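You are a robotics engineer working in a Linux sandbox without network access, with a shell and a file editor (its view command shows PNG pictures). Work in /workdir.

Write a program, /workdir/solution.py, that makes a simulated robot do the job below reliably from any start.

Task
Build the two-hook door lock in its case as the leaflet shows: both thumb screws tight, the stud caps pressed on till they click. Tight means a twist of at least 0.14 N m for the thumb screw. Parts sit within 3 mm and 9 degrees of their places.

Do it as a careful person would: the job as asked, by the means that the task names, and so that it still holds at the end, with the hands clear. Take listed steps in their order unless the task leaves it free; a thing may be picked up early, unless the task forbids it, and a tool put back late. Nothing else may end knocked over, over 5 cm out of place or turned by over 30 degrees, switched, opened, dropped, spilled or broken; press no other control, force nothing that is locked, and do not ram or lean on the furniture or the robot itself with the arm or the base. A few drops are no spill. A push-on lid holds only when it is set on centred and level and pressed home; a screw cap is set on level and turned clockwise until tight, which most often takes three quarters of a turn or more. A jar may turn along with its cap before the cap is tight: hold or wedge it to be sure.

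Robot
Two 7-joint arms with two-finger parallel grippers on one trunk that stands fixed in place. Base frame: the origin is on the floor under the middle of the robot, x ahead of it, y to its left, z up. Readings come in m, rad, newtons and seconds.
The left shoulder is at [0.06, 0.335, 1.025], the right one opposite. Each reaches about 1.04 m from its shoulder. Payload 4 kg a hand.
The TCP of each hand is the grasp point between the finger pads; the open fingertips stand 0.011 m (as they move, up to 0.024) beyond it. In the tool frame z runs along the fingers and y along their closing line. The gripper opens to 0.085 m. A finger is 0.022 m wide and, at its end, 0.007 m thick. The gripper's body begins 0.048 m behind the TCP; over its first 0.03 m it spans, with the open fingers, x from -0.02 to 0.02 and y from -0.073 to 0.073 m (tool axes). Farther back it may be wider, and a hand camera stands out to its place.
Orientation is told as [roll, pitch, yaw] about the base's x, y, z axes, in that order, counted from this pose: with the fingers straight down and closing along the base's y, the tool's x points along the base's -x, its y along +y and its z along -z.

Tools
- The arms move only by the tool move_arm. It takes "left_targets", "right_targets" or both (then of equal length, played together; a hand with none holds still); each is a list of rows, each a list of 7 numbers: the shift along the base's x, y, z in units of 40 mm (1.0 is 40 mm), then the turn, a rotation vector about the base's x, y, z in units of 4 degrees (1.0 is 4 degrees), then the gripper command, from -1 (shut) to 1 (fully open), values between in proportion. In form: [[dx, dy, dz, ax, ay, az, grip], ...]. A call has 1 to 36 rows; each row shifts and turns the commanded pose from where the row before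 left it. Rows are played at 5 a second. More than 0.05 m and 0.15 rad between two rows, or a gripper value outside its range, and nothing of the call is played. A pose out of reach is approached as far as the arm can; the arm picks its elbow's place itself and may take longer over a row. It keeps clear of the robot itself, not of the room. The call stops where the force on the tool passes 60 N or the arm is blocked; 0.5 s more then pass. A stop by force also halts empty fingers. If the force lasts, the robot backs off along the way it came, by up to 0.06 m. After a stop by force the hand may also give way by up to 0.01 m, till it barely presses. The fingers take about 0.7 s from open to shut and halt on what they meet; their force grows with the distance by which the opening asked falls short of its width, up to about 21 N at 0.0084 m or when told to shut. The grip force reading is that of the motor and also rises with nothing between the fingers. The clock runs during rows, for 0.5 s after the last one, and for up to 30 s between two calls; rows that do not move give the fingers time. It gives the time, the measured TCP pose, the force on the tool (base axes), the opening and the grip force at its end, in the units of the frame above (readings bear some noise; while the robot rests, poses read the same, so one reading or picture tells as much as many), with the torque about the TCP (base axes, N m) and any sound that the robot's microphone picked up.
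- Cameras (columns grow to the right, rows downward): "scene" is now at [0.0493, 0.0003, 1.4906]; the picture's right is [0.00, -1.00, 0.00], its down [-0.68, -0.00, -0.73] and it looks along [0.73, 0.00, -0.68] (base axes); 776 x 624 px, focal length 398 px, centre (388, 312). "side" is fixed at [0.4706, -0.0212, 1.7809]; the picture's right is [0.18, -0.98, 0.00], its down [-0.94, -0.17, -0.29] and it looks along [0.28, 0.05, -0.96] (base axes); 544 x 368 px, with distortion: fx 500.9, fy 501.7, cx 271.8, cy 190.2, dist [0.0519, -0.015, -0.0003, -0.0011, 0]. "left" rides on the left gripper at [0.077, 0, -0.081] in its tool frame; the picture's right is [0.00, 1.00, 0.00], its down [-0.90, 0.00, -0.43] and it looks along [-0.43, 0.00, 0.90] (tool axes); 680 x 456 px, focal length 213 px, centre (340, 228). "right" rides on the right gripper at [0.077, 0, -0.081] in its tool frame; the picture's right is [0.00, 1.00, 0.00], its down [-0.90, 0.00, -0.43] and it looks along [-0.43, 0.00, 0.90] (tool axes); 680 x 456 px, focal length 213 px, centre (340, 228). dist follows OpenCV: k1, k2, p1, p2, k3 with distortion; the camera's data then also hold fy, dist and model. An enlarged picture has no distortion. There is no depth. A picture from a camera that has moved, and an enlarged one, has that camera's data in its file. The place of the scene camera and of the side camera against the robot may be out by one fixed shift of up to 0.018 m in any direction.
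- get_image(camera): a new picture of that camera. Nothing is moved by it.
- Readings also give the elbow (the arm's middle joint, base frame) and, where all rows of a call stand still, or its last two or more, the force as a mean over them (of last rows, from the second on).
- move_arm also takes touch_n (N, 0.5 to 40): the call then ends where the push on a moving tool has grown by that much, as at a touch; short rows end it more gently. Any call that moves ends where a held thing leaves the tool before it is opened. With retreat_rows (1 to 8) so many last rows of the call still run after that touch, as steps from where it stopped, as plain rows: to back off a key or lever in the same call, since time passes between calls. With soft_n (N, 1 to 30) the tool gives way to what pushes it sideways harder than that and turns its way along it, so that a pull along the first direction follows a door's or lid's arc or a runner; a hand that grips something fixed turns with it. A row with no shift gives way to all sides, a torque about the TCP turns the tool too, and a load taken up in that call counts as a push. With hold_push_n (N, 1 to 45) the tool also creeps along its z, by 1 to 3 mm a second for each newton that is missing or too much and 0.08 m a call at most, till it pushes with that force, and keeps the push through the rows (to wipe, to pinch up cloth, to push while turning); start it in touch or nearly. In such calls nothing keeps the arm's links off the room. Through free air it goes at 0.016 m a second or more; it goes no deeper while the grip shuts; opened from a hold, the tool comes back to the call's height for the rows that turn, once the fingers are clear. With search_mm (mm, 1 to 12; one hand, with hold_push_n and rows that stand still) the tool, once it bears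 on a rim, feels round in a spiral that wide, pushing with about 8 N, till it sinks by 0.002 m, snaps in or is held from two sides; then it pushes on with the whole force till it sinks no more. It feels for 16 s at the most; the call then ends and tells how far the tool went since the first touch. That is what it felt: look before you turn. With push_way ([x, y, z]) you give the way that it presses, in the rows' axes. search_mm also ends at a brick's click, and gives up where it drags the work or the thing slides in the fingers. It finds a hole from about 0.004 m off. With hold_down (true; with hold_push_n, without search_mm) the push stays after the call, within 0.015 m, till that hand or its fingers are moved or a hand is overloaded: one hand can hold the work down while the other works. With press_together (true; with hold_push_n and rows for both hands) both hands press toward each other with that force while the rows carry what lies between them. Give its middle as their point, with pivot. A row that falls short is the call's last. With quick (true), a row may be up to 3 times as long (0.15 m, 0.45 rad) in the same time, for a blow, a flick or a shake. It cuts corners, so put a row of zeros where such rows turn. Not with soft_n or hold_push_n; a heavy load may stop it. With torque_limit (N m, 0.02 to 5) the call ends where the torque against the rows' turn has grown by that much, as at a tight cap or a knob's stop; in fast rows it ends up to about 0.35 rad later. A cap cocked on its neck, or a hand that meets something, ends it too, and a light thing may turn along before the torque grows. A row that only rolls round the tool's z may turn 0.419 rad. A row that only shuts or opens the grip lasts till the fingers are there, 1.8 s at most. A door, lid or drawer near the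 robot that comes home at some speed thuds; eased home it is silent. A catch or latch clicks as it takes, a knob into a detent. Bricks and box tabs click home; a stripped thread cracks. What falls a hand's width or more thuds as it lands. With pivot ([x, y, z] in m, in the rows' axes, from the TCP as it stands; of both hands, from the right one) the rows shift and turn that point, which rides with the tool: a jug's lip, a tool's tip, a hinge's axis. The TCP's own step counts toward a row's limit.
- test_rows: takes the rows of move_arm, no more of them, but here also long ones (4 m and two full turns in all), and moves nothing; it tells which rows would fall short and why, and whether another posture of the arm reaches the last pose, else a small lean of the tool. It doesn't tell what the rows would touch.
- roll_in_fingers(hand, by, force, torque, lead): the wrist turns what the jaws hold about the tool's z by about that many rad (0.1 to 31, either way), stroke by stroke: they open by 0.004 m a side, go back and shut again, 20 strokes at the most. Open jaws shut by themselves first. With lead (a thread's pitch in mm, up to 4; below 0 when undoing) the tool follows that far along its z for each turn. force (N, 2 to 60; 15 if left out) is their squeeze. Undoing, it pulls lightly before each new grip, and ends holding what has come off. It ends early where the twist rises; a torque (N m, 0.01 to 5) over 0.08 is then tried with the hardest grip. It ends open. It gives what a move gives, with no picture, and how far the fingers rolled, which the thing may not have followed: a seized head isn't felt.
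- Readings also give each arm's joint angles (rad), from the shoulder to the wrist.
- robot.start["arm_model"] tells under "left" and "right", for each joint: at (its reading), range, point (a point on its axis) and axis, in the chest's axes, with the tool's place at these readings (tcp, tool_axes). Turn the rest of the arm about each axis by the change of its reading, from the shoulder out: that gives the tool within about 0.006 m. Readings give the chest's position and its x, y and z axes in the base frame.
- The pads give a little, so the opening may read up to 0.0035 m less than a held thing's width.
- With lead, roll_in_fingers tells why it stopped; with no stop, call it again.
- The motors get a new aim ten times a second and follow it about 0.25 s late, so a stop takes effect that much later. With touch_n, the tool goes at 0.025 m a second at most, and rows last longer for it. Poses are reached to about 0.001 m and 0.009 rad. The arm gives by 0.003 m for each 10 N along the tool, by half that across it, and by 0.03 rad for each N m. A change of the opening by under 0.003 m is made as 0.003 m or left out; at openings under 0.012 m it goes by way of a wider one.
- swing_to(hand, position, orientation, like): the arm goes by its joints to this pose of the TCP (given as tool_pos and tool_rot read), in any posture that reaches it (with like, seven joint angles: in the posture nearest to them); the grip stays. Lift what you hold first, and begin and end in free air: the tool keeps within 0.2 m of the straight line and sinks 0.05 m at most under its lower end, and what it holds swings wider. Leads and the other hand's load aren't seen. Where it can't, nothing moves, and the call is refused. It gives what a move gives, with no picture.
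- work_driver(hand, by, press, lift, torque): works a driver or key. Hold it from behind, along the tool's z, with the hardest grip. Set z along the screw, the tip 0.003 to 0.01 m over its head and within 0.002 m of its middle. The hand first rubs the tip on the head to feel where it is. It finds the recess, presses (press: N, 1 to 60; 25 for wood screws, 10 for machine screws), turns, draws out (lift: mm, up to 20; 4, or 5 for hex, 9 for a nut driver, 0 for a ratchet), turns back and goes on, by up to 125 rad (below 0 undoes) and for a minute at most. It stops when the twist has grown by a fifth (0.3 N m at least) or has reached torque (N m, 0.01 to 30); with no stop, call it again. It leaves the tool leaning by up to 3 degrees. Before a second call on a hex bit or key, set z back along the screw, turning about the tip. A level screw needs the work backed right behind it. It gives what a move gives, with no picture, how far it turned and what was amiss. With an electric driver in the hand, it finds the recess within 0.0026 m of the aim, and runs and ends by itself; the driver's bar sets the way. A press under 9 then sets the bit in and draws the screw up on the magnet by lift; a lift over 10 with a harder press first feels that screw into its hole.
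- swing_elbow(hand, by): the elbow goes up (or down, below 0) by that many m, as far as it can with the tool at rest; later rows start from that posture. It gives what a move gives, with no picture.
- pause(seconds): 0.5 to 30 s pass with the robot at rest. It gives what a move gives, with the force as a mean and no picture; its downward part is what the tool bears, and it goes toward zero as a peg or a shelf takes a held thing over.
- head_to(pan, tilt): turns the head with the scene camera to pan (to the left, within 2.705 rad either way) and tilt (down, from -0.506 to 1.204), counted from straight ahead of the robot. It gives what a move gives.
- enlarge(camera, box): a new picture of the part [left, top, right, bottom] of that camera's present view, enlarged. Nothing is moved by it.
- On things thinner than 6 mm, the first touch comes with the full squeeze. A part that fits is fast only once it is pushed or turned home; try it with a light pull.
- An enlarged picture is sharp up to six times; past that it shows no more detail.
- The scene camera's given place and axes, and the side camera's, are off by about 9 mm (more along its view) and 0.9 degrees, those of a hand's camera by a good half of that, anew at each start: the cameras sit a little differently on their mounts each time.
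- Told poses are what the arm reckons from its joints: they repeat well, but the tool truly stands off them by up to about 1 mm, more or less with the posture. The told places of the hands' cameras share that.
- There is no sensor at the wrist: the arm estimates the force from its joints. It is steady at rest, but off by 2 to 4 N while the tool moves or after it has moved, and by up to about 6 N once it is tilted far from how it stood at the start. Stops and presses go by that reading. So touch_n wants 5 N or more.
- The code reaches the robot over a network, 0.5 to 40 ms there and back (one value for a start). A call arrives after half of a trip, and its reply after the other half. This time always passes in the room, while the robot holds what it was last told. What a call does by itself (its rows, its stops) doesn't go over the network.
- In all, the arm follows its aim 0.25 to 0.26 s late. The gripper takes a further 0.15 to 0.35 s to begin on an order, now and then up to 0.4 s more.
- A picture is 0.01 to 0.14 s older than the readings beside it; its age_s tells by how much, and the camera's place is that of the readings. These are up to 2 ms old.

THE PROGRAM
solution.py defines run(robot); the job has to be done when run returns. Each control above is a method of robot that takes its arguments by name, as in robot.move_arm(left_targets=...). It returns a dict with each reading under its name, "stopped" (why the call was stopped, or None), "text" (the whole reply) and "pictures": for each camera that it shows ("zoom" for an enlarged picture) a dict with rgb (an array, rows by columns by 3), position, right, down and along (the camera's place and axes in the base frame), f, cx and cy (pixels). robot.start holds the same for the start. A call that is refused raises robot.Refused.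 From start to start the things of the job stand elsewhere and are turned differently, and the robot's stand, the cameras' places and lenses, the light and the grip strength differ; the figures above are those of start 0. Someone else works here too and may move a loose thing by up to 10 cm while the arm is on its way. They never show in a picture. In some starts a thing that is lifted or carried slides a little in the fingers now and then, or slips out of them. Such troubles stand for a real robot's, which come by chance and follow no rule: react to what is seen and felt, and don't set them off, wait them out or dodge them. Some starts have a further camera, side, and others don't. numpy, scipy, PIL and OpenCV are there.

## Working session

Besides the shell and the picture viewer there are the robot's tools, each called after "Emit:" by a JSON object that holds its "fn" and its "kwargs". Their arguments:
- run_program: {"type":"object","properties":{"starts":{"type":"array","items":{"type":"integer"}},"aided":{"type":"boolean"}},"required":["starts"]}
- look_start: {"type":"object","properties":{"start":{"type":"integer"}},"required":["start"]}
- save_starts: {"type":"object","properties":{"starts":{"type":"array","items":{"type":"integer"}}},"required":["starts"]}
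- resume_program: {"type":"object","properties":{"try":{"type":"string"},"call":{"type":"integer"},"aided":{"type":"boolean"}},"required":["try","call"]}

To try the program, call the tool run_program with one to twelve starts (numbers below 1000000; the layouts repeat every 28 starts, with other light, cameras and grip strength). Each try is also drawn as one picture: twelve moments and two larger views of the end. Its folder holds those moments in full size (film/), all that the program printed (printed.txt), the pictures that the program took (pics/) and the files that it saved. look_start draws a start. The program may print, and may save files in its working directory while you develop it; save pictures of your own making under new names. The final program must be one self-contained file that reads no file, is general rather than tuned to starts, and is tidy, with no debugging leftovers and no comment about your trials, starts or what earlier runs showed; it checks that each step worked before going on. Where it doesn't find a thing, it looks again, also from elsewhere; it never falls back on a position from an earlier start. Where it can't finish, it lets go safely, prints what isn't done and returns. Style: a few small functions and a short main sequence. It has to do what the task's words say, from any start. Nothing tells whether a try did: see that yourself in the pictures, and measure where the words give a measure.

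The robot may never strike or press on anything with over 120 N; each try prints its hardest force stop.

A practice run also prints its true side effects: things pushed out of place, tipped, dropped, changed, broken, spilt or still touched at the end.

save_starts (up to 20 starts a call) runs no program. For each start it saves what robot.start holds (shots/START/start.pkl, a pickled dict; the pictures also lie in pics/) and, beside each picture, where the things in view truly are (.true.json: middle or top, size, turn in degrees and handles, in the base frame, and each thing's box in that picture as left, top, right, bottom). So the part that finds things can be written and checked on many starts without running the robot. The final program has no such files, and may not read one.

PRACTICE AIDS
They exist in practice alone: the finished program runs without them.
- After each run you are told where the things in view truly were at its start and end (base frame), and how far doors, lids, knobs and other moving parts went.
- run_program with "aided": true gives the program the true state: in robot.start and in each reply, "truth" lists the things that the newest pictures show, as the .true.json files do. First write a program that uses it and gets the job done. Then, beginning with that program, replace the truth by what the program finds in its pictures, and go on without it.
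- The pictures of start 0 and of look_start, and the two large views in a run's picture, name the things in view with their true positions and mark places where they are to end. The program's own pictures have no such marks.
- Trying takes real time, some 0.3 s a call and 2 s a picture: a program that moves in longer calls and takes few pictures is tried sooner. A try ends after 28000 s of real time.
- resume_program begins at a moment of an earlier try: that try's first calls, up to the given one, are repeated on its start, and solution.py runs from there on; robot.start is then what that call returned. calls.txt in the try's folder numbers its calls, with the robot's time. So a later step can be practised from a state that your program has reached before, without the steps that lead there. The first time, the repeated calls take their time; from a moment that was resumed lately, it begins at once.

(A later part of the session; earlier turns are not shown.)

Emit:
{"fn": "run_program", "kwargs": {"starts": [113,116,118,119,120,121,122,124,126,129,135,137]}}

```text
start 113: the program ran to its end; ended at 3437 s after 2035 calls; force stops 0; side effects: wl dome is still touched; picture: runs/031_start113/film.png
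truly, at the start (base frame, m): lock case middle [0.689, -0.089, 0.754], turned -86.0 degrees; lock hook middle [0.532, 0.236, 0.748], turned 54.0 degrees; guide block middle [0.808, 0.047, 0.748], turned 85.0 degrees; lock hook middle [0.645, 0.084, 0.748], turned 36.0 degrees; guide block middle [0.6, 0.009, 0.748], turned -9.0 degrees; drive hub middle [0.721, 0.093, 0.748], turned -179.0 degrees; strike plunger middle [0.673, 0.375, 0.745], turned 137.0 degrees; detent block middle [0.646, 0.204, 0.747], turned 115.0 degrees; drive bar middle [0.707, 0.23, 0.753], turned -88.0 degrees; faceplate middle [0.524, -0.097, 0.749], turned -99.0 degrees; lock cover middle [0.784, 0.232, 0.764], turned -88.0 degrees; square spindle middle [0.785, -0.355, 0.765], turned -90.0 degrees; backplate middle [0.754, -0.459, 0.744], turned -1.0 degrees; key cylinder middle [0.779, -0.034, 0.751], turned 39.0 degrees; thumb lever middle [0.552, -0.352, 0.748], turned 51.0 degrees; pull handle middle [0.644, -0.321, 0.761], turned -84.0 degrees
truly, at the end (base frame, m): lock case middle [0.64, 0.061, 0.754], turned 120.0 degrees; lock hook middle [0.623, 0.123, 0.751], turned 120.0 degrees; guide block middle [0.604, 0.076, 0.751], turned -60.0 degrees; lock hook middle [0.682, 0.023, 0.751], turned 120.0 degrees; guide block middle [0.636, 0.02, 0.751], turned 120.0 degrees; drive hub middle [0.639, 0.06, 0.751], turned 121.0 degrees; strike plunger middle [0.672, 0.046, 0.748], turned 120.0 degrees; detent block middle [0.636, 0.091, 0.75], turned 120.0 degrees; drive bar middle [0.63, 0.054, 0.755], turned 120.0 degrees; faceplate middle [0.654, 0.068, 0.752], turned 120.0 degrees; lock cover middle [0.639, 0.06, 0.775], turned 120.0 degrees; square spindle middle [0.644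, 0.063, 0.764], turned -59.0 degrees; backplate middle [0.636, 0.058, 0.768], turned 120.0 degrees; key cylinder middle [0.659, 0.034, 0.775], turned 119.0 degrees; thumb lever middle [0.639, 0.072, 0.781], turned 121.0 degrees; pull handle middle [0.625, 0.052, 0.794], turned 120.0 degrees
Trouble: the hook slipped out of the fingers.
Trouble: the case slipped out of the fingers.
Trouble: the part slipped out of the fingers.
Trouble: the fingers did not close on the case.
Trouble: the cap was not found.
Trouble: the cap was not found.
Trouble: the cap was not found.
Trouble: the cap was not found.
Trouble: the fingers did not close on the cap.
Trouble: the cap was not found.
Trouble: the cap was not found.
Trouble: the cap was not found.
Trouble: the cap was not found.
Not done: fit the cap.

start 116: the program ran to its end; ended at 802 s after 512 calls; force stops 0; side effects: wl cover is still touched; picture: runs/031_start116/film.png
truly, at the start (base frame, m): lock case middle [0.7, -0.1, 0.754], turned -90.0 degrees; lock hook middle [0.588, 0.063, 0.748], turned 135.0 degrees; guide block middle [0.517, 0.165, 0.748], turned 35.0 degrees; lock hook middle [0.678, 0.316, 0.748], turned 7.0 degrees; guide block middle [0.62, -0.141, 0.748], turned 143.0 degrees; drive hub middle [0.524, 0.303, 0.748], turned 79.0 degrees; strike plunger middle [0.601, 0.137, 0.745], turned -144.0 degrees; detent block middle [0.766, -0.077, 0.747], turned -89.0 degrees; drive bar middle [0.698, 0.14, 0.753], turned -89.0 degrees; faceplate middle [0.558, -0.154, 0.749], turned 90.0 degrees; lock cover middle [0.775, 0.14, 0.764], turned -89.0 degrees; square spindle middle [0.785, -0.405, 0.765], turned -90.0 degrees; backplate middle [0.695, -0.318, 0.744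], turned -96.0 degrees; key cylinder middle [0.845, -0.411, 0.751], turned 9.0 degrees; thumb lever middle [0.689, -0.46, 0.748], turned -144.0 degrees; pull handle middle [0.591, -0.476, 0.761], turned -68.0 degrees
truly, at the end (base frame, m): lock case middle [0.64, -0.02, 0.754], turned 120.0 degrees; lock hook middle [0.681, -0.058, 0.751], turned 121.0 degrees; guide block middle [0.605, -0.004, 0.751], turned 119.0 degrees; lock hook middle [0.624, 0.043, 0.751], turned 119.0 degrees; guide block middle [0.636, -0.06, 0.751], turned 120.0 degrees; drive hub middle [0.64, -0.02, 0.751], turned 119.0 degrees; strike plunger middle [0.672, -0.035, 0.748], turned 120.0 degrees; detent block middle [0.636, 0.011, 0.75], turned -61.0 degrees; drive bar middle [0.63, -0.026, 0.755], turned 120.0 degrees; faceplate middle [0.654, -0.013, 0.752], turned 120.0 degrees; lock cover middle [0.499, 0.204, 0.833], turned 38.0 degrees; square spindle middle [0.785, -0.405, 0.765], turned -90.0 degrees; backplate middle [0.695, -0.318, 0.744], turned -96.0 degrees; key cylinder middle [0.845, -0.411, 0.751], turned 9.0 degrees; thumb lever middle [0.689, -0.46, 0.748], turned -144.0 degrees; pull handle middle [0.591, -0.476, 0.761], turned -68.0 degrees
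Trouble: the left hand did not get to where it was sent.
Trouble: the left hand did not get to where it was sent.
Trouble: the left hand did not get to where it was sent.
Trouble: the left hand did not get to where it was sent.
Trouble: the left hand did not get to where it was sent.
Trouble: the left hand did not get to where it was sent.
Trouble: the left hand did not get to where it was sent.
Trouble: the left hand did not get to where it was sent.
Trouble: the left hand did not get to where it was sent.
Trouble: the left hand did not get to where it was sent.
Trouble: the left hand did not get to where it was sent.
Trouble: the left hand did not get to where it was sent.
Trouble: the left hand did not get to where it was sent.
Trouble: the left hand did not get to where it was sent.
Trouble: the left hand did not get to where it was sent.
Trouble: the left hand did not get to where it was sent.
Not done: fit the cover, fit the screw, fit the screw, tighten the screws, fit the backplate, fit the spindle, fit the lever, fit the cylinder, fit the handle, fit the cap, fit the cap.

start 118: the program ran to its end; ended at 1418 s after 595 calls; force stops 0; side effects: none; picture: runs/031_start118/film.png
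truly, at the start (base frame, m): lock case middle [0.694, -0.2, 0.754], turned -88.0 degrees; lock hook middle [0.784, -0.113, 0.748], turned 10.0 degrees; guide block middle [0.644, 0.2, 0.748], turned 106.0 degrees; lock hook middle [0.538, 0.111, 0.748], turned 13.0 degrees; guide block middle [0.497, -0.052, 0.748], turned -93.0 degrees; drive hub middle [0.531, 0.202, 0.748], turned 76.0 degrees; strike plunger middle [0.605, -0.127, 0.745], turned 145.0 degrees; detent block middle [0.565, 0.265, 0.747], turned -32.0 degrees; drive bar middle [0.683, 0.094, 0.753], turned -99.0 degrees; faceplate middle [0.547, -0.156, 0.749], turned -88.0 degrees; lock cover middle [0.759, 0.082, 0.764], turned -99.0 degrees; square spindle middle [0.785, -0.455, 0.765], turned -90.0 degrees; backplate middle [0.719, -0.43, 0.744], turned -96.0 degrees; key cylinder middle [0.633, -0.308, 0.751], turned 171.0 degrees; thumb lever middle [0.867, -0.428, 0.748], turned 109.0 degrees; pull handle middle [0.654, -0.523, 0.761], turned -84.0 degrees
truly, at the end (base frame, m): lock case middle [0.694, -0.2, 0.754], turned -88.0 degrees; lock hook middle [0.68, -0.264, 0.751], turned -88.0 degrees; guide block middle [0.72, -0.231, 0.751], turned 93.0 degrees; lock hook middle [0.676, -0.148, 0.751], turned -88.0 degrees; guide block middle [0.717, -0.167, 0.751], turned -88.0 degrees; drive hub middle [0.695, -0.2, 0.751], turned -88.0 degrees; strike plunger middle [0.674, -0.173, 0.748], turned -87.0 degrees; detent block middle [0.685, -0.23, 0.75], turned -88.0 degrees; drive bar middle [0.706, -0.2, 0.755], turned 92.0 degrees; faceplate middle [0.679, -0.201, 0.752], turned -88.0 degrees; lock cover middle [0.696, -0.2, 0.775], turned -88.0 degrees; square spindle middle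 [0.689, -0.2, 0.765], turned 2.0 degrees; backplate middle [0.7, -0.2, 0.768], turned -88.0 degrees; key cylinder middle [0.691, -0.169, 0.775], turned -90.0 degrees; thumb lever middle [0.689, -0.211, 0.781], turned -88.0 degrees; pull handle middle [0.713, -0.199, 0.794], turned -88.0 degrees
The lock is built.

start 119: the program ran to its end; ended at 1551 s after 672 calls; force stops 0; side effects: none; picture: runs/031_start119/film.png
truly, at the start (base frame, m): lock case middle [0.68, -0.121, 0.754], turned 89.0 degrees; lock hook middle [0.626, 0.11, 0.748], turned -65.0 degrees; guide block middle [0.544, 0.354, 0.748], turned 157.0 degrees; lock hook middle [0.78, -0.116, 0.748], turned -49.0 degrees; guide block middle [0.655, 0.269, 0.748], turned 156.0 degrees; drive hub middle [0.671, 0.041, 0.748], turned -17.0 degrees; strike plunger middle [0.534, 0.292, 0.745], turned 80.0 degrees; detent block middle [0.601, 0.013, 0.747], turned -123.0 degrees; drive bar middle [0.702, 0.16, 0.753], turned -91.0 degrees; faceplate middle [0.547, -0.1, 0.749], turned -90.0 degrees; lock cover middle [0.852, 0.252, 0.754], turned 149.0 degrees; square spindle middle [0.785, -0.405, 0.765], turned -90.0 degrees; backplate middle [0.712, -0.361, 0.744], turned -92.0 degrees; key cylinder middle [0.764, -0.234, 0.751], turned -80.0 degrees; thumb lever middle [0.903, -0.465, 0.748], turned -164.0 degrees; pull handle middle [0.67, -0.502, 0.761], turned -147.0 degrees
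truly, at the end (base frame, m): lock case middle [0.551, -0.069, 0.754], turned -80.0 degrees; lock hook middle [0.525, -0.02, 0.751], turned -80.0 degrees; guide block middle [0.569, -0.034, 0.751], turned -80.0 degrees; lock hook middle [0.546, -0.134, 0.751], turned -80.0 degrees; guide block middle [0.58, -0.097, 0.751], turned -79.0 degrees; drive hub middle [0.553, -0.069, 0.751], turned -79.0 degrees; strike plunger middle [0.526, -0.045, 0.748], turned -80.0 degrees; detent block middle [0.546, -0.1, 0.75], turned -79.0 degrees; drive bar middle [0.564, -0.067, 0.755], turned -80.0 degrees; faceplate middle [0.536, -0.072, 0.752], turned -80.0 degrees; lock cover middle [0.553, -0.069, 0.775], turned -79.0 degrees; square spindle middle [0.547, -0.07, 0.764], turned 10.0 degrees; backplate middle [0.557, -0.068, 0.768], turned -79.0 degrees; key cylinder middle [0.543, -0.038, 0.775], turned 99.0 degrees; thumb lever middle [0.55, -0.08, 0.781], turned -79.0 degrees; pull handle middle [0.569, -0.066, 0.794], turned -79.0 degrees
The lock is built.

start 120: the program ran to its end; ended at 1800 s after 831 calls; force stops 0; side effects: none; picture: runs/031_start120/film.png
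truly, at the start (base frame, m): lock case middle [0.688, -0.133, 0.754], turned -91.0 degrees; lock hook middle [0.501, 0.045, 0.748], turned 176.0 degrees; guide block middle [0.544, 0.1, 0.748], turned -140.0 degrees; lock hook middle [0.63, 0.093, 0.748], turned -61.0 degrees; guide block middle [0.733, 0.261, 0.748], turned 51.0 degrees; drive hub middle [0.616, -0.059, 0.748], turned 36.0 degrees; strike plunger middle [0.535, 0.236, 0.745], turned 64.0 degrees; detent block middle [0.617, 0.018, 0.747], turned -62.0 degrees; drive bar middle [0.704, 0.099, 0.753], turned -90.0 degrees; faceplate middle [0.558, -0.102, 0.749], turned -92.0 degrees; lock cover middle [0.847, 0.161, 0.76], turned -20.0 degrees; square spindle middle [0.785, -0.455, 0.765], turned -90.0 degrees; backplate middle [0.702, -0.35, 0.744], turned 71.0 degrees; key cylinder middle [0.622, -0.298, 0.751], turned 63.0 degrees; thumb lever middle [0.904, -0.427, 0.748], turned -112.0 degrees; pull handle middle [0.625, -0.497, 0.761], turned 172.0 degrees
truly, at the end (base frame, m): lock case middle [0.66, -0.13, 0.754], turned 70.0 degrees; lock hook middle [0.659, -0.186, 0.751], turned 70.0 degrees; guide block middle [0.628, -0.152, 0.751], turned -110.0 degrees; lock hook middle [0.698, -0.077, 0.751], turned 70.0 degrees; guide block middle [0.649, -0.092, 0.751], turned 70.0 degrees; drive hub middle [0.66, -0.129, 0.751], turned 70.0 degrees; strike plunger middle [0.669, -0.163, 0.748], turned 70.0 degrees; detent block middle [0.681, -0.106, 0.75], turned -110.0 degrees; drive bar middle [0.65, -0.125, 0.755], turned -110.0 degrees; faceplate middle [0.675, -0.135, 0.752], turned 70.0 degrees; lock cover middle [0.659, -0.129, 0.775], turned 70.0 degrees; backplate middle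 [0.656, -0.128, 0.768], turned 70.0 degrees; key cylinder middle [0.653, -0.161, 0.775], turned -109.0 degrees; thumb lever middle [0.669, -0.121, 0.781], turned 71.0 degrees; pull handle middle [0.644, -0.124, 0.794], turned 70.0 degrees; thumb screw middle [0.677, -0.034, 0.763], turned -25.0 degrees
Trouble: the case slipped out of the fingers.
Trouble: the bar slipped out of the fingers.
Trouble: the cover is not as it was.
The lock is built.

start 121: the program ran to its end; ended at 1692 s after 748 calls; force stops 0; side effects: none; picture: runs/031_start121/film.png
truly, at the start (base frame, m): lock case middle [0.671, -0.056, 0.754], turned -88.0 degrees; lock hook middle [0.528, 0.205, 0.748], turned 35.0 degrees; guide block middle [0.621, 0.384, 0.748], turned 123.0 degrees; lock hook middle [0.517, 0.35, 0.748], turned 73.0 degrees; guide block middle [0.547, 0.279, 0.748], turned 129.0 degrees; drive hub middle [0.593, 0.291, 0.748], turned -59.0 degrees; strike plunger middle [0.671, 0.127, 0.745], turned -177.0 degrees; detent block middle [0.876, 0.216, 0.747], turned 146.0 degrees; drive bar middle [0.695, 0.251, 0.753], turned -89.0 degrees; faceplate middle [0.554, -0.054, 0.749], turned 65.0 degrees; lock cover middle [0.788, 0.021, 0.754], turned 85.0 degrees; square spindle middle [0.785, -0.355, 0.765], turned -90.0 degrees; backplate middle [0.688, -0.287, 0.744], turned -83.0 degrees; key cylinder middle [0.543, -0.407, 0.751], turned 97.0 degrees; thumb lever middle [0.553, -0.364, 0.748], turned 9.0 degrees; pull handle middle [0.62, -0.269, 0.761], turned -86.0 degrees
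truly, at the end (base frame, m): lock case middle [0.59, -0.02, 0.754], turned 90.0 degrees; lock hook middle [0.607, 0.043, 0.751], turned 90.0 degrees; guide block middle [0.567, 0.012, 0.751], turned 90.0 degrees; lock hook middle [0.608, -0.073, 0.751], turned 90.0 degrees; guide block middle [0.567, -0.052, 0.751], turned -90.0 degrees; drive hub middle [0.59, -0.02, 0.751], turned 90.0 degrees; strike plunger middle [0.61, -0.05, 0.748], turned 90.0 degrees; detent block middle [0.602, 0.009, 0.75], turned 89.0 degrees; drive bar middle [0.579, -0.02, 0.755], turned 90.0 degrees; faceplate middle [0.607, -0.02, 0.752], turned 90.0 degrees; lock cover middle [0.588, -0.02, 0.775], turned 90.0 degrees; square spindle middle [0.596, -0.02, 0.764], turned -180.0 degrees; backplate middle [0.585, -0.02, 0.768], turned 91.0 degrees; key cylinder middle [0.594, -0.052, 0.775], turned -89.0 degrees; thumb lever middle [0.596, -0.009, 0.781], turned 90.0 degrees; pull handle middle [0.572, -0.02, 0.794], turned 90.0 degrees
Trouble: the hub is not as it was.
Trouble: the fingers did not close on the backplate.
The lock is built.

start 122: the program ran to its end; ended at 1541 s after 649 calls; force stops 0; side effects: none; picture: runs/031_start122/film.png
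truly, at the start (base frame, m): lock case middle [0.715, -0.127, 0.754], turned -100.0 degrees; lock hook middle [0.635, 0.064, 0.748], turned -21.0 degrees; guide block middle [0.673, 0.338, 0.748], turned 51.0 degrees; lock hook middle [0.602, 0.17, 0.748], turned -55.0 degrees; guide block middle [0.663, 0.305, 0.748], turned -17.0 degrees; drive hub middle [0.614, 0.25, 0.748], turned 167.0 degrees; strike plunger middle [0.713, 0.042, 0.745], turned 180.0 degrees; detent block middle [0.519, 0.335, 0.747], turned -142.0 degrees; drive bar middle [0.695, 0.159, 0.753], turned -90.0 degrees; faceplate middle [0.529, -0.056, 0.749], turned -88.0 degrees; lock cover middle [0.772, 0.159, 0.764], turned -90.0 degrees; square spindle middle [0.785, -0.405, 0.765], turned -90.0 degrees; backplate middle [0.645, -0.353, 0.744], turned -97.0 degrees; key cylinder middle [0.551, -0.496, 0.751], turned -42.0 degrees; thumb lever middle [0.554, -0.274, 0.748], turned -30.0 degrees; pull handle middle [0.618, -0.182, 0.761], turned -87.0 degrees
truly, at the end (base frame, m): lock case middle [0.55, -0.07, 0.754], turned -90.0 degrees; lock hook middle [0.533, -0.133, 0.751], turned -90.0 degrees; guide block middle [0.573, -0.102, 0.751], turned -90.0 degrees; lock hook middle [0.533, -0.017, 0.751], turned -90.0 degrees; guide block middle [0.574, -0.039, 0.751], turned 90.0 degrees; drive hub middle [0.551, -0.07, 0.751], turned -90.0 degrees; strike plunger middle [0.53, -0.042, 0.748], turned -90.0 degrees; detent block middle [0.539, -0.099, 0.75], turned 89.0 degrees; drive bar middle [0.562, -0.07, 0.755], turned -90.0 degrees; faceplate middle [0.534, -0.07, 0.752], turned -90.0 degrees; lock cover middle [0.552, -0.07, 0.775], turned -91.0 degrees; square spindle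 middle [0.545, -0.07, 0.765], turned 0.0 degrees; backplate middle [0.555, -0.071, 0.768], turned -91.0 degrees; key cylinder middle [0.548, -0.038, 0.775], turned 91.0 degrees; thumb lever middle [0.546, -0.08, 0.781], turned -90.0 degrees; pull handle middle [0.568, -0.07, 0.794], turned -91.0 degrees
The lock is built.

start 124: the program ran to its end; ended at 2903 s after 1869 calls; force stops 0; side effects: none; picture: runs/031_start124/film.png
truly, at the start (base frame, m): lock case middle [0.666, 0.03, 0.754], turned 91.0 degrees; lock hook middle [0.607, 0.361, 0.748], turned -88.0 degrees; guide block middle [0.818, 0.404, 0.748], turned 179.0 degrees; lock hook middle [0.57, 0.215, 0.748], turned 173.0 degrees; guide block middle [0.604, -0.084, 0.748], turned -61.0 degrees; drive hub middle [0.647, 0.418, 0.748], turned 175.0 degrees; strike plunger middle [0.577, 0.299, 0.745], turned -138.0 degrees; detent block middle [0.784, 0.016, 0.747], turned 17.0 degrees; drive bar middle [0.705, 0.244, 0.753], turned -96.0 degrees; faceplate middle [0.559, 0.011, 0.749], turned -93.0 degrees; lock cover middle [0.781, 0.236, 0.764], turned -96.0 degrees; square spindle middle [0.785, -0.305, 0.765], turned -90.0 degrees; backplate middle [0.661, -0.193, 0.744], turned -72.0 degrees; key cylinder middle [0.743, -0.161, 0.751], turned 73.0 degrees; thumb lever middle [0.516, -0.421, 0.748], turned 86.0 degrees; pull handle middle [0.676, -0.378, 0.761], turned 102.0 degrees
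truly, at the end (base frame, m): lock case middle [0.63, 0.029, 0.754], turned 120.0 degrees; lock hook middle [0.613, 0.092, 0.751], turned 120.0 degrees; guide block middle [0.594, 0.045, 0.751], turned -60.0 degrees; lock hook middle [0.672, -0.008, 0.751], turned 120.0 degrees; guide block middle [0.626, -0.011, 0.751], turned -60.0 degrees; drive hub middle [0.628, 0.028, 0.751], turned 120.0 degrees; strike plunger middle [0.661, 0.015, 0.748], turned 121.0 degrees; detent block middle [0.625, 0.059, 0.75], turned 120.0 degrees; drive bar middle [0.619, 0.023, 0.755], turned 121.0 degrees; faceplate middle [0.644, 0.037, 0.752], turned 121.0 degrees; lock cover middle [0.628, 0.028, 0.775], turned 120.0 degrees; square spindle middle [0.549, -0.019, 0.761], turned 30.0 degrees; backplate middle [0.626, 0.027, 0.768], turned 120.0 degrees; key cylinder middle [0.743, -0.161, 0.751], turned 73.0 degrees; thumb lever middle [0.516, -0.421, 0.748], turned 86.0 degrees; pull handle middle [0.676, -0.378, 0.761], turned 102.0 degrees
Trouble: the spindle does not go in.
Trouble: the spindle was not found.
Trouble: the spindle was not found.
Trouble: the spindle was not found.
Trouble: the spindle was not found.
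Trouble: the spindle was not found.
Trouble: the spindle was not found.
Trouble: the spindle was not found.
Trouble: the spindle was not found.
Not done: fit the spindle, fit the lever, fit the cylinder, fit the handle, fit the cap, fit the cap.

start 126: the program ran to its end; ended at 1570 s after 651 calls; force stops 0; side effects: none; picture: runs/031_start126/film.png
truly, at the start (base frame, m): lock case middle [0.676, -0.07, 0.754], turned -93.0 degrees; lock hook middle [0.558, 0.042, 0.748], turned -9.0 degrees; guide block middle [0.663, 0.118, 0.748], turned 34.0 degrees; lock hook middle [0.586, 0.275, 0.748], turned -151.0 degrees; guide block middle [0.512, 0.272, 0.748], turned -159.0 degrees; drive hub middle [0.526, 0.203, 0.748], turned 81.0 degrees; strike plunger middle [0.572, 0.383, 0.745], turned -139.0 degrees; detent block middle [0.528, 0.347, 0.747], turned -23.0 degrees; drive bar middle [0.698, 0.205, 0.753], turned -90.0 degrees; faceplate middle [0.553, -0.137, 0.749], turned -95.0 degrees; lock cover middle [0.775, 0.205, 0.764], turned -90.0 degrees; square spindle middle [0.785, -0.355, 0.765], turned -90.0 degrees; backplate middle [0.707, -0.315, 0.744], turned -95.0 degrees; key cylinder middle [0.568, -0.4, 0.751], turned -135.0 degrees; thumb lever middle [0.789, -0.053, 0.748], turned 31.0 degrees; pull handle middle [0.616, -0.411, 0.761], turned -88.0 degrees
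truly, at the end (base frame, m): lock case middle [0.631, -0.039, 0.754], turned 80.0 degrees; lock hook middle [0.639, -0.095, 0.751], turned 80.0 degrees; guide block middle [0.602, -0.067, 0.751], turned -100.0 degrees; lock hook middle [0.659, 0.02, 0.751], turned 81.0 degrees; guide block middle [0.613, -0.004, 0.751], turned -100.0 degrees; drive hub middle [0.63, -0.04, 0.751], turned 80.0 degrees; strike plunger middle [0.646, -0.071, 0.748], turned 80.0 degrees; detent block middle [0.646, -0.013, 0.75], turned -99.0 degrees; drive bar middle [0.619, -0.038, 0.755], turned 80.0 degrees; faceplate middle [0.647, -0.042, 0.752], turned 80.0 degrees; lock cover middle [0.629, -0.039, 0.775], turned 80.0 degrees; square spindle middle [0.636, -0.041, 0.764], turned 170.0 degrees; backplate middle [0.626, -0.039, 0.768], turned 80.0 degrees; key cylinder middle [0.629, -0.071, 0.775], turned -100.0 degrees; thumb lever middle [0.638, -0.03, 0.781], turned 80.0 degrees; pull handle middle [0.613, -0.037, 0.794], turned 80.0 degrees
The lock is built.

start 129: the program ran to its end; ended at 1753 s after 822 calls; force stops 0; side effects: none; picture: runs/031_start129/film.png
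truly, at the start (base frame, m): lock case middle [0.694, 0.005, 0.754], turned -167.0 degrees; lock hook middle [0.636, 0.29, 0.748], turned 26.0 degrees; guide block middle [0.762, 0.144, 0.748], turned 42.0 degrees; lock hook middle [0.669, 0.439, 0.748], turned 92.0 degrees; guide block middle [0.595, 0.182, 0.748], turned 147.0 degrees; drive hub middle [0.589, 0.12, 0.748], turned -2.0 degrees; strike plunger middle [0.563, 0.282, 0.745], turned -28.0 degrees; detent block middle [0.569, 0.34, 0.747], turned -119.0 degrees; drive bar middle [0.705, 0.324, 0.753], turned -91.0 degrees; faceplate middle [0.508, 0.069, 0.749], turned 95.0 degrees; lock cover middle [0.782, 0.323, 0.764], turned -91.0 degrees; square spindle middle [0.785, -0.255, 0.765], turned -90.0 degrees; backplate middle [0.716, -0.19, 0.744], turned -91.0 degrees; key cylinder middle [0.839, -0.372, 0.751], turned -71.0 degrees; thumb lever middle [0.766, -0.366, 0.748], turned -74.0 degrees; pull handle middle [0.543, -0.381, 0.761], turned -92.0 degrees
truly, at the end (base frame, m): lock case middle [0.63, 0.009, 0.754], turned 60.0 degrees; lock hook middle [0.619, -0.046, 0.751], turned 60.0 degrees; guide block middle [0.626, 0.049, 0.751], turned -120.0 degrees; lock hook middle [0.676, 0.055, 0.751], turned 60.0 degrees; guide block middle [0.593, -0.007, 0.751], turned -120.0 degrees; drive hub middle [0.63, 0.01, 0.751], turned 60.0 degrees; strike plunger middle [0.633, -0.026, 0.748], turned 60.0 degrees; detent block middle [0.654, 0.028, 0.75], turned -120.0 degrees; drive bar middle [0.619, 0.015, 0.755], turned 60.0 degrees; faceplate middle [0.644, 0.001, 0.752], turned 60.0 degrees; lock cover middle [0.628, 0.01, 0.775], turned 60.0 degrees; square spindle middle [0.635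, 0.007, 0.764], turned -121.0 degrees; backplate middle [0.626, 0.012, 0.768], turned 60.0 degrees; key cylinder middle [0.616, -0.02, 0.775], turned 60.0 degrees; thumb lever middle [0.64, 0.016, 0.781], turned 59.0 degrees; pull handle middle [0.615, 0.019, 0.794], turned 60.0 degrees
Trouble: the hub slipped out of the fingers.
Trouble: the hook is not as it was.
Trouble: the bar slipped out of the fingers.
Trouble: the backplate slipped out of the fingers.
Trouble: the lever slipped out of the fingers.
The lock is built.

start 135: the program ran to its end; ended at 1672 s after 762 calls; force stops 0; side effects: none; picture: runs/031_start135/film.png
truly, at the start (base frame, m): lock case middle [0.752, 0.066, 0.754], turned -92.0 degrees; lock hook middle [0.652, 0.187, 0.748], turned -106.0 degrees; guide block middle [0.554, 0.334, 0.748], turned 125.0 degrees; lock hook middle [0.653, 0.08, 0.748], turned -99.0 degrees; guide block middle [0.535, 0.224, 0.748], turned 39.0 degrees; drive hub middle [0.578, 0.273, 0.748], turned 169.0 degrees; strike plunger middle [0.637, 0.418, 0.745], turned -6.0 degrees; detent block middle [0.571, 0.369, 0.747], turned 167.0 degrees; drive bar middle [0.687, 0.314, 0.753], turned -95.0 degrees; faceplate middle [0.547, 0.05, 0.749], turned -90.0 degrees; lock cover middle [0.763, 0.308, 0.764], turned -95.0 degrees; square spindle middle [0.785, -0.255, 0.765], turned -90.0 degrees; backplate middle [0.558, -0.222, 0.744], turned -88.0 degrees; key cylinder middle [0.536, -0.351, 0.751], turned -40.0 degrees; thumb lever middle [0.661, -0.043, 0.748], turned 114.0 degrees; pull handle middle [0.658, -0.192, 0.761], turned 117.0 degrees
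truly, at the end (base frame, m): lock case middle [0.55, 0.019, 0.754], turned -80.0 degrees; lock hook middle [0.544, -0.046, 0.751], turned -80.0 degrees; guide block middle [0.579, -0.008, 0.751], turned -80.0 degrees; lock hook middle [0.524, 0.069, 0.751], turned -80.0 degrees; guide block middle [0.567, 0.055, 0.751], turned 100.0 degrees; drive hub middle [0.551, 0.02, 0.751], turned -81.0 degrees; strike plunger middle [0.525, 0.044, 0.748], turned -80.0 degrees; detent block middle [0.545, -0.011, 0.75], turned 99.0 degrees; drive bar middle [0.562, 0.021, 0.755], turned -80.0 degrees; faceplate middle [0.534, 0.017, 0.752], turned -80.0 degrees; lock cover middle [0.552, 0.02, 0.775], turned -80.0 degrees; square spindle middle [0.546, 0.019, 0.765], turned 10.0 degrees; backplate middle [0.555, 0.02, 0.768], turned -80.0 degrees; key cylinder middle [0.541, 0.051, 0.775], turned -80.0 degrees; thumb lever middle [0.548, 0.009, 0.781], turned -80.0 degrees; pull handle middle [0.567, 0.023, 0.794], turned 100.0 degrees
Trouble: the guide slipped out of the fingers.
Trouble: the cylinder is not as it was.
The lock is built.

start 137: the program ran to its end; ended at 1866 s after 866 calls; force stops 0; side effects: none; picture: runs/031_start137/film.png
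truly, at the start (base frame, m): lock case middle [0.7, -0.05, 0.754], turned -90.0 degrees; lock hook middle [0.567, -0.01, 0.748], turned -144.0 degrees; guide block middle [0.513, 0.087, 0.748], turned -39.0 degrees; lock hook middle [0.575, 0.066, 0.748], turned 85.0 degrees; guide block middle [0.694, 0.358, 0.748], turned -5.0 degrees; drive hub middle [0.533, 0.212, 0.748], turned -86.0 degrees; strike plunger middle [0.667, 0.306, 0.745], turned 113.0 degrees; detent block middle [0.607, 0.224, 0.747], turned 27.0 degrees; drive bar middle [0.688, 0.171, 0.753], turned -92.0 degrees; faceplate middle [0.509, -0.215, 0.749], turned 95.0 degrees; lock cover middle [0.771, 0.208, 0.764], turned 87.0 degrees; square spindle middle [0.785, -0.355, 0.765], turned -90.0 degrees; backplate middle [0.869, -0.383, 0.744], turned -99.0 degrees; key cylinder middle [0.598, -0.241, 0.751], turned 26.0 degrees; thumb lever middle [0.597, -0.356, 0.748], turned 54.0 degrees; pull handle middle [0.67, -0.3, 0.761], turned 110.0 degrees
truly, at the end (base frame, m): lock case middle [0.63, 0.06, 0.754], turned 120.0 degrees; lock hook middle [0.671, 0.023, 0.751], turned 120.0 degrees; guide block middle [0.626, 0.021, 0.751], turned 120.0 degrees; lock hook middle [0.613, 0.123, 0.751], turned 120.0 degrees; guide block middle [0.594, 0.076, 0.751], turned 120.0 degrees; drive hub middle [0.629, 0.06, 0.751], turned 119.0 degrees; strike plunger middle [0.661, 0.045, 0.748], turned 120.0 degrees; detent block middle [0.626, 0.091, 0.75], turned -60.0 degrees; drive bar middle [0.619, 0.054, 0.755], turned 120.0 degrees; faceplate middle [0.644, 0.068, 0.752], turned 120.0 degrees; lock cover middle [0.629, 0.059, 0.775], turned 120.0 degrees; square spindle middle [0.634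, 0.063, 0.764], turned -61.0 degrees; backplate middle [0.626, 0.058, 0.768], turned 120.0 degrees; key cylinder middle [0.649, 0.035, 0.775], turned -61.0 degrees; thumb lever middle [0.628, 0.072, 0.781], turned 120.0 degrees; pull handle middle [0.615, 0.052, 0.794], turned -60.0 degrees
Trouble: the fingers did not close on the detent.
Trouble: the part slipped out of the fingers.
Trouble: the part slipped out of the fingers.
Trouble: the part slipped out of the fingers.
The lock is built.
```

```bash
cd /workdir; ls runs/031_start116 runs/031_start116/pics | head -30; tail -70 runs/031_start116/calls.txt | cut -c1-260
```

```text
runs/031_start116:
calls.txt
film
film.png
pics
printed.txt
solution.py

runs/031_start116/pics:
000_left.json
000_left.png
000_right.json
000_right.png
000_scene.json
000_scene.png
000_side.json
000_side.png
016_left.json
016_left.png
017_zoom.json
017_zoom.png
018_zoom.json
018_zoom.png
019_zoom.json
019_zoom.png
034_right.json
034_right.png
035_zoom.json
035_zoom.png
036_zoom.json
443 742.4 s move_arm
444 743.3 s swing_elbow
445 744.3 s move_arm
446 745.1 s swing_elbow
447 745.9 s move_arm
448 746.8 s swing_elbow
449 747.5 s move_arm
450 748.4 s swing_elbow
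451 749.4 s move_arm
452 750.2 s swing_elbow
453 750.9 s move_arm
454 751.9 s swing_elbow
455 752.7 s move_arm
456 753.6 s swing_elbow
457 754.6 s move_arm
458 755.5 s swing_elbow
459 756.2 s move_arm
460 757.1 s swing_elbow
461 757.8 s move_arm
462 758.8 s swing_elbow
463 759.9 s move_arm
464 760.7 s swing_elbow
465 761.4 s move_arm
466 762.3 s swing_elbow
467 763.1 s move_arm
468 764.0 s swing_elbow
469 765.0 s move_arm
470 765.8 s swing_elbow
471 766.7 s move_arm
472 767.5 s swing_elbow
473 768.5 s move_arm
474 769.4 s swing_elbow
475 770.4 s move_arm
476 771.2 s swing_elbow
477 771.9 s move_arm
478 772.7 s swing_elbow
479 773.4 s move_arm
480 774.2 s swing_elbow
481 775.2 s move_arm
482 776.0 s swing_elbow
483 776.7 s move_arm
484 777.9 s swing_elbow
485 778.6 s move_arm
486 779.5 s swing_elbow
487 780.5 s move_arm
488 781.3 s swing_elbow
489 782.0 s move_arm
490 783.0 s swing_elbow
491 783.7 s move_arm
492 784.5 s swing_elbow
493 785.5 s move_arm
494 786.3 s swing_elbow
495 787.0 s move_arm
496 787.9 s swing_elbow
497 788.6 s move_arm
498 789.8 s swing_elbow
499 790.5 s move_arm
500 791.3 s swing_elbow
501 792.3 s move_arm
502 793.1 s swing_elbow
503 793.8 s move_arm
504 794.8 s swing_elbow
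505 795.5 s move_arm
506 796.3 s swing_elbow
507 797.3 s move_arm
508 798.1 s swing_elbow
509 798.8 s move_arm
510 799.9 s swing_elbow
511 800.6 s move_arm
512 801.8 s swing_elbow
```

```bash
cd /workdir && cat src/40_hand.py
```

```text
# ---------------------------------------------------------------- the hands

DOWN = np.diag([-1.0, 1.0, -1.0])
STILL = np.zeros(6)
PICTURE = np.array([680, 456])
ROW_UNITS = np.array([40, 40, 40, 4, 4, 4])
UPPER_ARM, FOREARM, WRIST, REACH = 421.0, 314.4, 309.5, 727.0
HOVER, APPROACH, RELEASE = 55.0, 7.0, 4.0
OWN_HALF_WIDTH = 425.0


class Trouble(Exception):
    """A step that did not work out."""


def tool_pose(x, y, z, yaw, pitch=0.0, roll=0.0):
    """The tool at a place, tipped from straight down about its own level axes and then yawed."""
    return pose((x, y, z), rot=turn((0, 0, yaw)) @ turn((roll, pitch, 0)) @ DOWN)


def raised(T, by):
    return pose((0, 0, by)) @ T


def short_of(grasp, by):
    """The pose from which the fingers go along their axis to just over a grasp."""
    return raised(grasp, 3) @ pose((0, 0, 3 - by))


def tip_height(tool, opening):
    """How high over the table the pads' lowest corner is."""
    x, y, z, height = tool[2]
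    return height + z * fingertip(opening) - abs(x) * PAD_WIDTH / 2 - abs(y) * (opening / 2 + PAD_THICKNESS) - TABLE


def fit_mount(mount, pictures, shift):
    """The pose of a hand's camera in the tool's frame, about a shift from a guess, going by pictures of the open fingers."""
    here = np.eye(4)
    views = [View(p["rgb"].astype(np.float32), p["f"], (p["cx"] - 0.5, p["cy"] - 0.5), mount, here, KNUCKLES)
             for p in pictures]
    found = fit(OPEN_FINGERS, here, freedom(here, [shift] * 3, [0.6] * 3), views)
    return Fit(inv(found.pose) @ mount, found.support)


class Hand:
    """One arm with its gripper and camera. Its wrist and elbow keep within a bound on their side, clear of the room."""

    def __init__(self, robot, side, sign):
        self.robot, self.side, self.sign = robot, side, sign
        self.shoulder = 1000 * np.array(robot.start["chest position"]) + (60, 335 * sign, 0)
        self.home, self.bound = tool_pose(500, OWN_HALF_WIDTH * sign, 1000, 180), OWN_HALF_WIDTH
        self.asked, self.level, self.load, self.heard = FULLY_OPEN, 0.0, None, ""
        self.read(robot.start)

    def read(self, reply):
        rot = Rotation.from_euler("xyz", reply[self.side + "_tool_rot"]).as_matrix() @ DOWN
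        self.tool = raised(pose(1000 * np.array(reply[self.side + "_tool_pos"]), rot=rot), self.level)
        self.opening, self.joints = 1000 * reply[self.side + "_opening"], np.degrees(reply[self.side + "_joint angles"])
        self.elbow = 1000 * np.array(reply[self.side + "_elbow"])
        self.heard += str(reply.get("heard", ""))
        if self.load:
            self.load.thing.pose = self.tool @ self.load.held

    def call(self, control, **arguments):
        """Calls one of the robot's controls and takes in this hand's readings."""
        try:
            reply = getattr(self.robot, control)(**arguments)
        except self.robot.Refused as refusal:
            raise Trouble(f"{control} was refused: {refusal}") from refusal
        self.read(reply)
        if "left the tool" in (reply["stopped"] or ""):
            load, self.load, reply["stopped"] = self.load, None, None
            if load:
                raise Trouble(f"the {load.thing.kind.name} slipped out of the fingers")
        return reply

    def relevel(self, by):
        """Corrects the heights that the arm tells."""
        self.level, self.tool = self.level + by, raised(self.tool, by)

    def stance(self, T):
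        """The arguments of tool_pose for T, with the yaw in the span that this wrist can turn through."""
        lean = unit(T[:2, 2]) * arccos(-T[2, 2])
        tipping = np.array([lean[1], -lean[0], 0])
        yaw, outward = bearing(-(turn(-tipping) @ T[:3, 0])), bearing(T[:3, 3] - self.shoulder)
        roll, pitch, _ = turn((0, 0, -yaw)) @ tipping
        return np.r_[T[:3, 3], outward + self.sign * (self.sign * (yaw - outward) % 360), pitch, roll]

    def wrist_turn(self, T):
        return self.stance(T)[3] - bearing(T[:3, 3] - self.shoulder)

    def swing(self, place, wrist_turn):
        """Goes by its joints to a place, upright, where rows would drag the elbow out.

        With a load only the wrist turns; without, the elbow also comes back on top."""
        outward = bearing(place - self.shoulder)
        joints = np.array([-self.sign * outward, 45, 0, 70, 0, 65, 180 - self.sign * wrist_turn])
        if self.load:
            joints = np.r_[self.joints[:6], self.joints[6] - self.sign * (wrist_turn - self.wrist_turn(self.tool))]
        reply = self.call("swing_to", hand=self.side, position=((place - (0, 0, self.level)) / 1000).tolist(),
                          orientation=[0, 0, float(np.radians(outward + wrist_turn))],
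                          like=np.radians(joints.clip(-174, 174)).tolist())
        self.tuck_elbow()
        if reply["stopped"]:
            raise Trouble(f"the {self.side} arm was stopped")

    def tuck_elbow(self):
        """Brings an elbow that sticks out to the side back on top."""
        aside = np.cross(unit((apply(self.tool, (0, 0, -WRIST)) - self.shoulder) * (1, 1, 0)), self.elbow - self.shoulder)[2]
        if self.sign * aside > 25 and self.sign * self.elbow[1] > self.bound - 50:
            self.call("swing_elbow", hand=self.side, by=0.3)

    def strain(self, tools):
        """A cost for working at each of many poses, which is infinite where the arm can't."""
        along = tools[..., :3, 2]
        wrist = tools[..., :3, 3] - WRIST * along - self.shoulder
        span, outward = norm(wrist[..., :2], axis=-1), unit(wrist * (1, 1, 0))
        stretch = np.maximum(norm(wrist, axis=-1), np.hypot(span, wrist[..., 2] + HOVER))
        elbow = arccos((FOREARM ** 2 + stretch ** 2 - UPPER_ARM ** 2) / (2 * FOREARM * stretch))
        slope = (np.arctan2(wrist[..., 2] + HOVER, span) - np.radians(elbow))[..., None]
        forearm, under = np.cos(slope) * outward + np.sin(slope) * Z, np.sin(slope) * outward - np.cos(slope) * Z
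        bend = np.sum(forearm * along, -1)
        twist = arccos(-np.sum(unit(forearm - bend[..., None] * along) * tools[..., :3, 0], -1))
        out = self.sign * (wrist[..., 1] + self.shoulder[1])
        across, tilt = -np.minimum(out, self.sign * tools[..., 1, 3]), arccos(-along[..., 2])
        cost = (np.maximum(stretch - 705, 0) / 12 + np.maximum(35 - twist, 0) / 8 + tilt / 20 + (tilt / 42) ** 2 +
                np.maximum(across - 100, 0) / 60 + np.maximum(out + 60 - self.bound, 0) / 40)
        possible = ((stretch < REACH) & (span > 330) & (bend > -0.36) & (bend < 0.97) & (np.sum(under * along, -1) > -0.1) &
                    (twist > 20) & (across < 240) & (out < self.bound) & (tilt < 62))
        return np.where(possible, cost, np.inf)

    def within_reach(self, T):
        wrist = apply(T, (0, 0, -WRIST)) - self.shoulder
        beyond = norm(wrist[:2]) - np.sqrt((REACH + 2) ** 2 - wrist[2] ** 2)
        return pose((*(-max(beyond, 0) * unit(wrist[:2])), 0)) @ T

    def steps(self, *goals, stride=38.0):
        """Short nudges that take the tool by way of the goals."""
        steps, here, start = [], self.tool, self.stance(self.tool)
        for end in map(self.stance, goals):
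            count = int(np.ceil(max(norm((end - start)[:3]) / stride, norm((end - start)[3:]) / 7.5) - 0.01))
            for stance in np.linspace(start, end, count + 1)[1:]:
                there = self.within_reach(tool_pose(*stance))
                pieces = int(np.max(norm(offset(there, here).reshape(2, 3), axis=1) / (48, 8.4))) + 1
                steps += [offset(there, here) / pieces] * pieces
                here, start = there, end
        return steps

    def play(self, steps, **options):
        """Plays nudges of the tool as rows, and tells whether they were stopped."""
        rows = [[*map(float, step / ROW_UNITS), 2 * self.asked / FULLY_OPEN - 1] for step in steps]
        return any(self.call("move_arm", **{self.side + "_targets": rows[k:k + 36]}, **options)["stopped"]
                   for k in range(0, len(rows), 36))

    def move(self, *goals, stride=38.0):
        """Goes through free air by way of the goals and comes to rest. Turns drag the elbow out, so it is watched."""
        for route in (goals, goals[-1:], goals[-1:]):
            steps = np.array(self.steps(*route, stride=stride) + [STILL] * 2)
            turned = np.cumsum(norm(steps[:, 3:], axis=1))
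            for stretch in np.split(steps, np.flatnonzero(np.diff(turned // 16)) + 1):
                stopped = self.play(stretch)
                if stopped or turned[-1] > 4:
                    self.tuck_elbow()
                if stopped:
                    raise Trouble(f"the {self.side} arm was stopped")
            if np.all(np.abs(offset(self.tool, self.within_reach(goals[-1]))) < 4):
                return
        raise Trouble(f"the {self.side} hand did not get to where it was sent")

    def feel(self, down, stride=2.0, first=STILL):
        """Goes slowly down by up to some way, after a first nudge, and tells whether something was touched."""
        legs = [(leg, int(np.ceil(norm(leg) / stride))) for leg in (first, np.r_[-Z * down, 0, 0, 0])]
        return self.play([leg / count for leg, count in legs for _ in range(count)], touch_n=6.0)

    def press(self, force):
        self.play([STILL] * 5, hold_push_n=force, push_way=[0, 0, -1])

    def trim(self, goal, within):
        """Settles on a goal nearby. The arm ignores very short steps, so it makes those as a step out and one back."""
        least = np.array([2, 2, 2, 1.3, 1.3, 1.3])
        for _ in range(5):
            miss = offset(goal, self.tool)
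            wrong = np.abs(miss) > within
            if not wrong.any():
                return
            change = wrong * (miss - 0.4 * np.clip(miss, -0.7, 0.7))
            out = np.where(np.abs(change) < least, -np.sign(change) * least, 0)
            if self.play([out, change - out, STILL, STILL]):
                raise Trouble(f"the {self.side} hand was stopped")

    def open_to(self, opening):
        self.asked = float(np.clip(opening, 0, FULLY_OPEN))
        self.play([STILL] * 3)

    def close_in(self):
        """Shuts the fingers step by step, and backs off by as much as their tips come forward."""
        while 20 < self.opening < self.asked + 3:
            tip = fingertip(self.opening)
            self.open_to(self.opening - 8)
            self.play([np.r_[self.tool[:3, 2] * (tip - fingertip(self.opening)), 0, 0, 0]])
        self.open_to(0)

    def let_go(self):
        """Opens a grip a little and lifts off the work."""
        self.load = None
        if not self.asked:
            self.open_to(self.opening + RELEASE + 0.5)
        clear = self.tool @ pose((0, 0, -32))
        self.move(clear, raised(clear, 13), stride=12)

    def picture(self, box=None):
        if box is None:
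            return self.robot.get_image(camera=self.side)["pictures"][self.side]
        return self.robot.enlarge(camera=self.side, box=[int(v) for v in box])["pictures"]["zoom"]

    def box_round(self, points, margin):
        """The part of the picture that shows some points in the tool's frame, with a margin round them."""
        local = apply(inv(self.mount), points)
        depth = np.maximum(local[:, 2:], 20)
        pixels, rim = self.f * local[:, :2] / depth + PICTURE / 2, self.f * margin / depth
        low, high = np.clip([(pixels - rim).min(0), (pixels + rim).max(0)], 0, PICTURE)
        size = PICTURE * np.clip(((high - low) / PICTURE).max(), 0.2, 1)
        corner = np.clip((low + high - size) / 2, 0, PICTURE - size)
        return np.round(np.r_[corner, corner + size])

    def gauge_camera(self):
        """Finds how the camera sits on the hand from where it shows the open fingers."""
        self.move(tool_pose(650, 300 * self.sign, 920, 270 * self.sign))
        whole = self.picture()
        self.f, self.tint = whole["f"], tint_of(whole["rgb"])
        axes = np.array([whole["right"], whole["down"], whole["along"]]).T
        told = inv(self.tool) @ pose(1000 * np.array(whole["position"]), rot=axes)
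        self.mount = best_fit(fit_mount(told @ pose(along * Z), [whole], 4.5) for along in range(-24, 25, 6)).pose
        close = [self.picture(self.box_round(OPEN_FINGERS.solids[k].edges()[:, 0], 3)) for k in (0, 2, 4)]
        found = fit_mount(fit_mount(self.mount, [whole] + close, 1.5).pose, close, 1.0)
        self.mount = found.pose
        if found.support < 0.35:
            raise Trouble(f"the {self.side} camera does not show its fingers")

    def view(self, boxes):
        """A view put together from rows of enlarged pictures."""
        pictures = [[self.picture(box) for box in row] for row in boxes]
        rgb = np.vstack([np.hstack([balanced(p["rgb"], self.tint) for p in row]) for row in pictures])
        first = pictures[0][0]
        return View(rgb, first["f"], (first["cx"] - 0.5, first["cy"] - 0.5), self.tool @ self.mount, self.tool,
                    gripper_boxes(self.opening)[:7])

    def overlook(self):
        return self.view([[(u, v, u + 255, v + 171) for u in (85, 340)] for v in (0, 171)])

    def look(self, points, margin=8.0):
        """An enlarged view of the points, with a margin round them."""
        return self.view([[self.box_round(apply(inv(self.tool), points), margin)]])
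```

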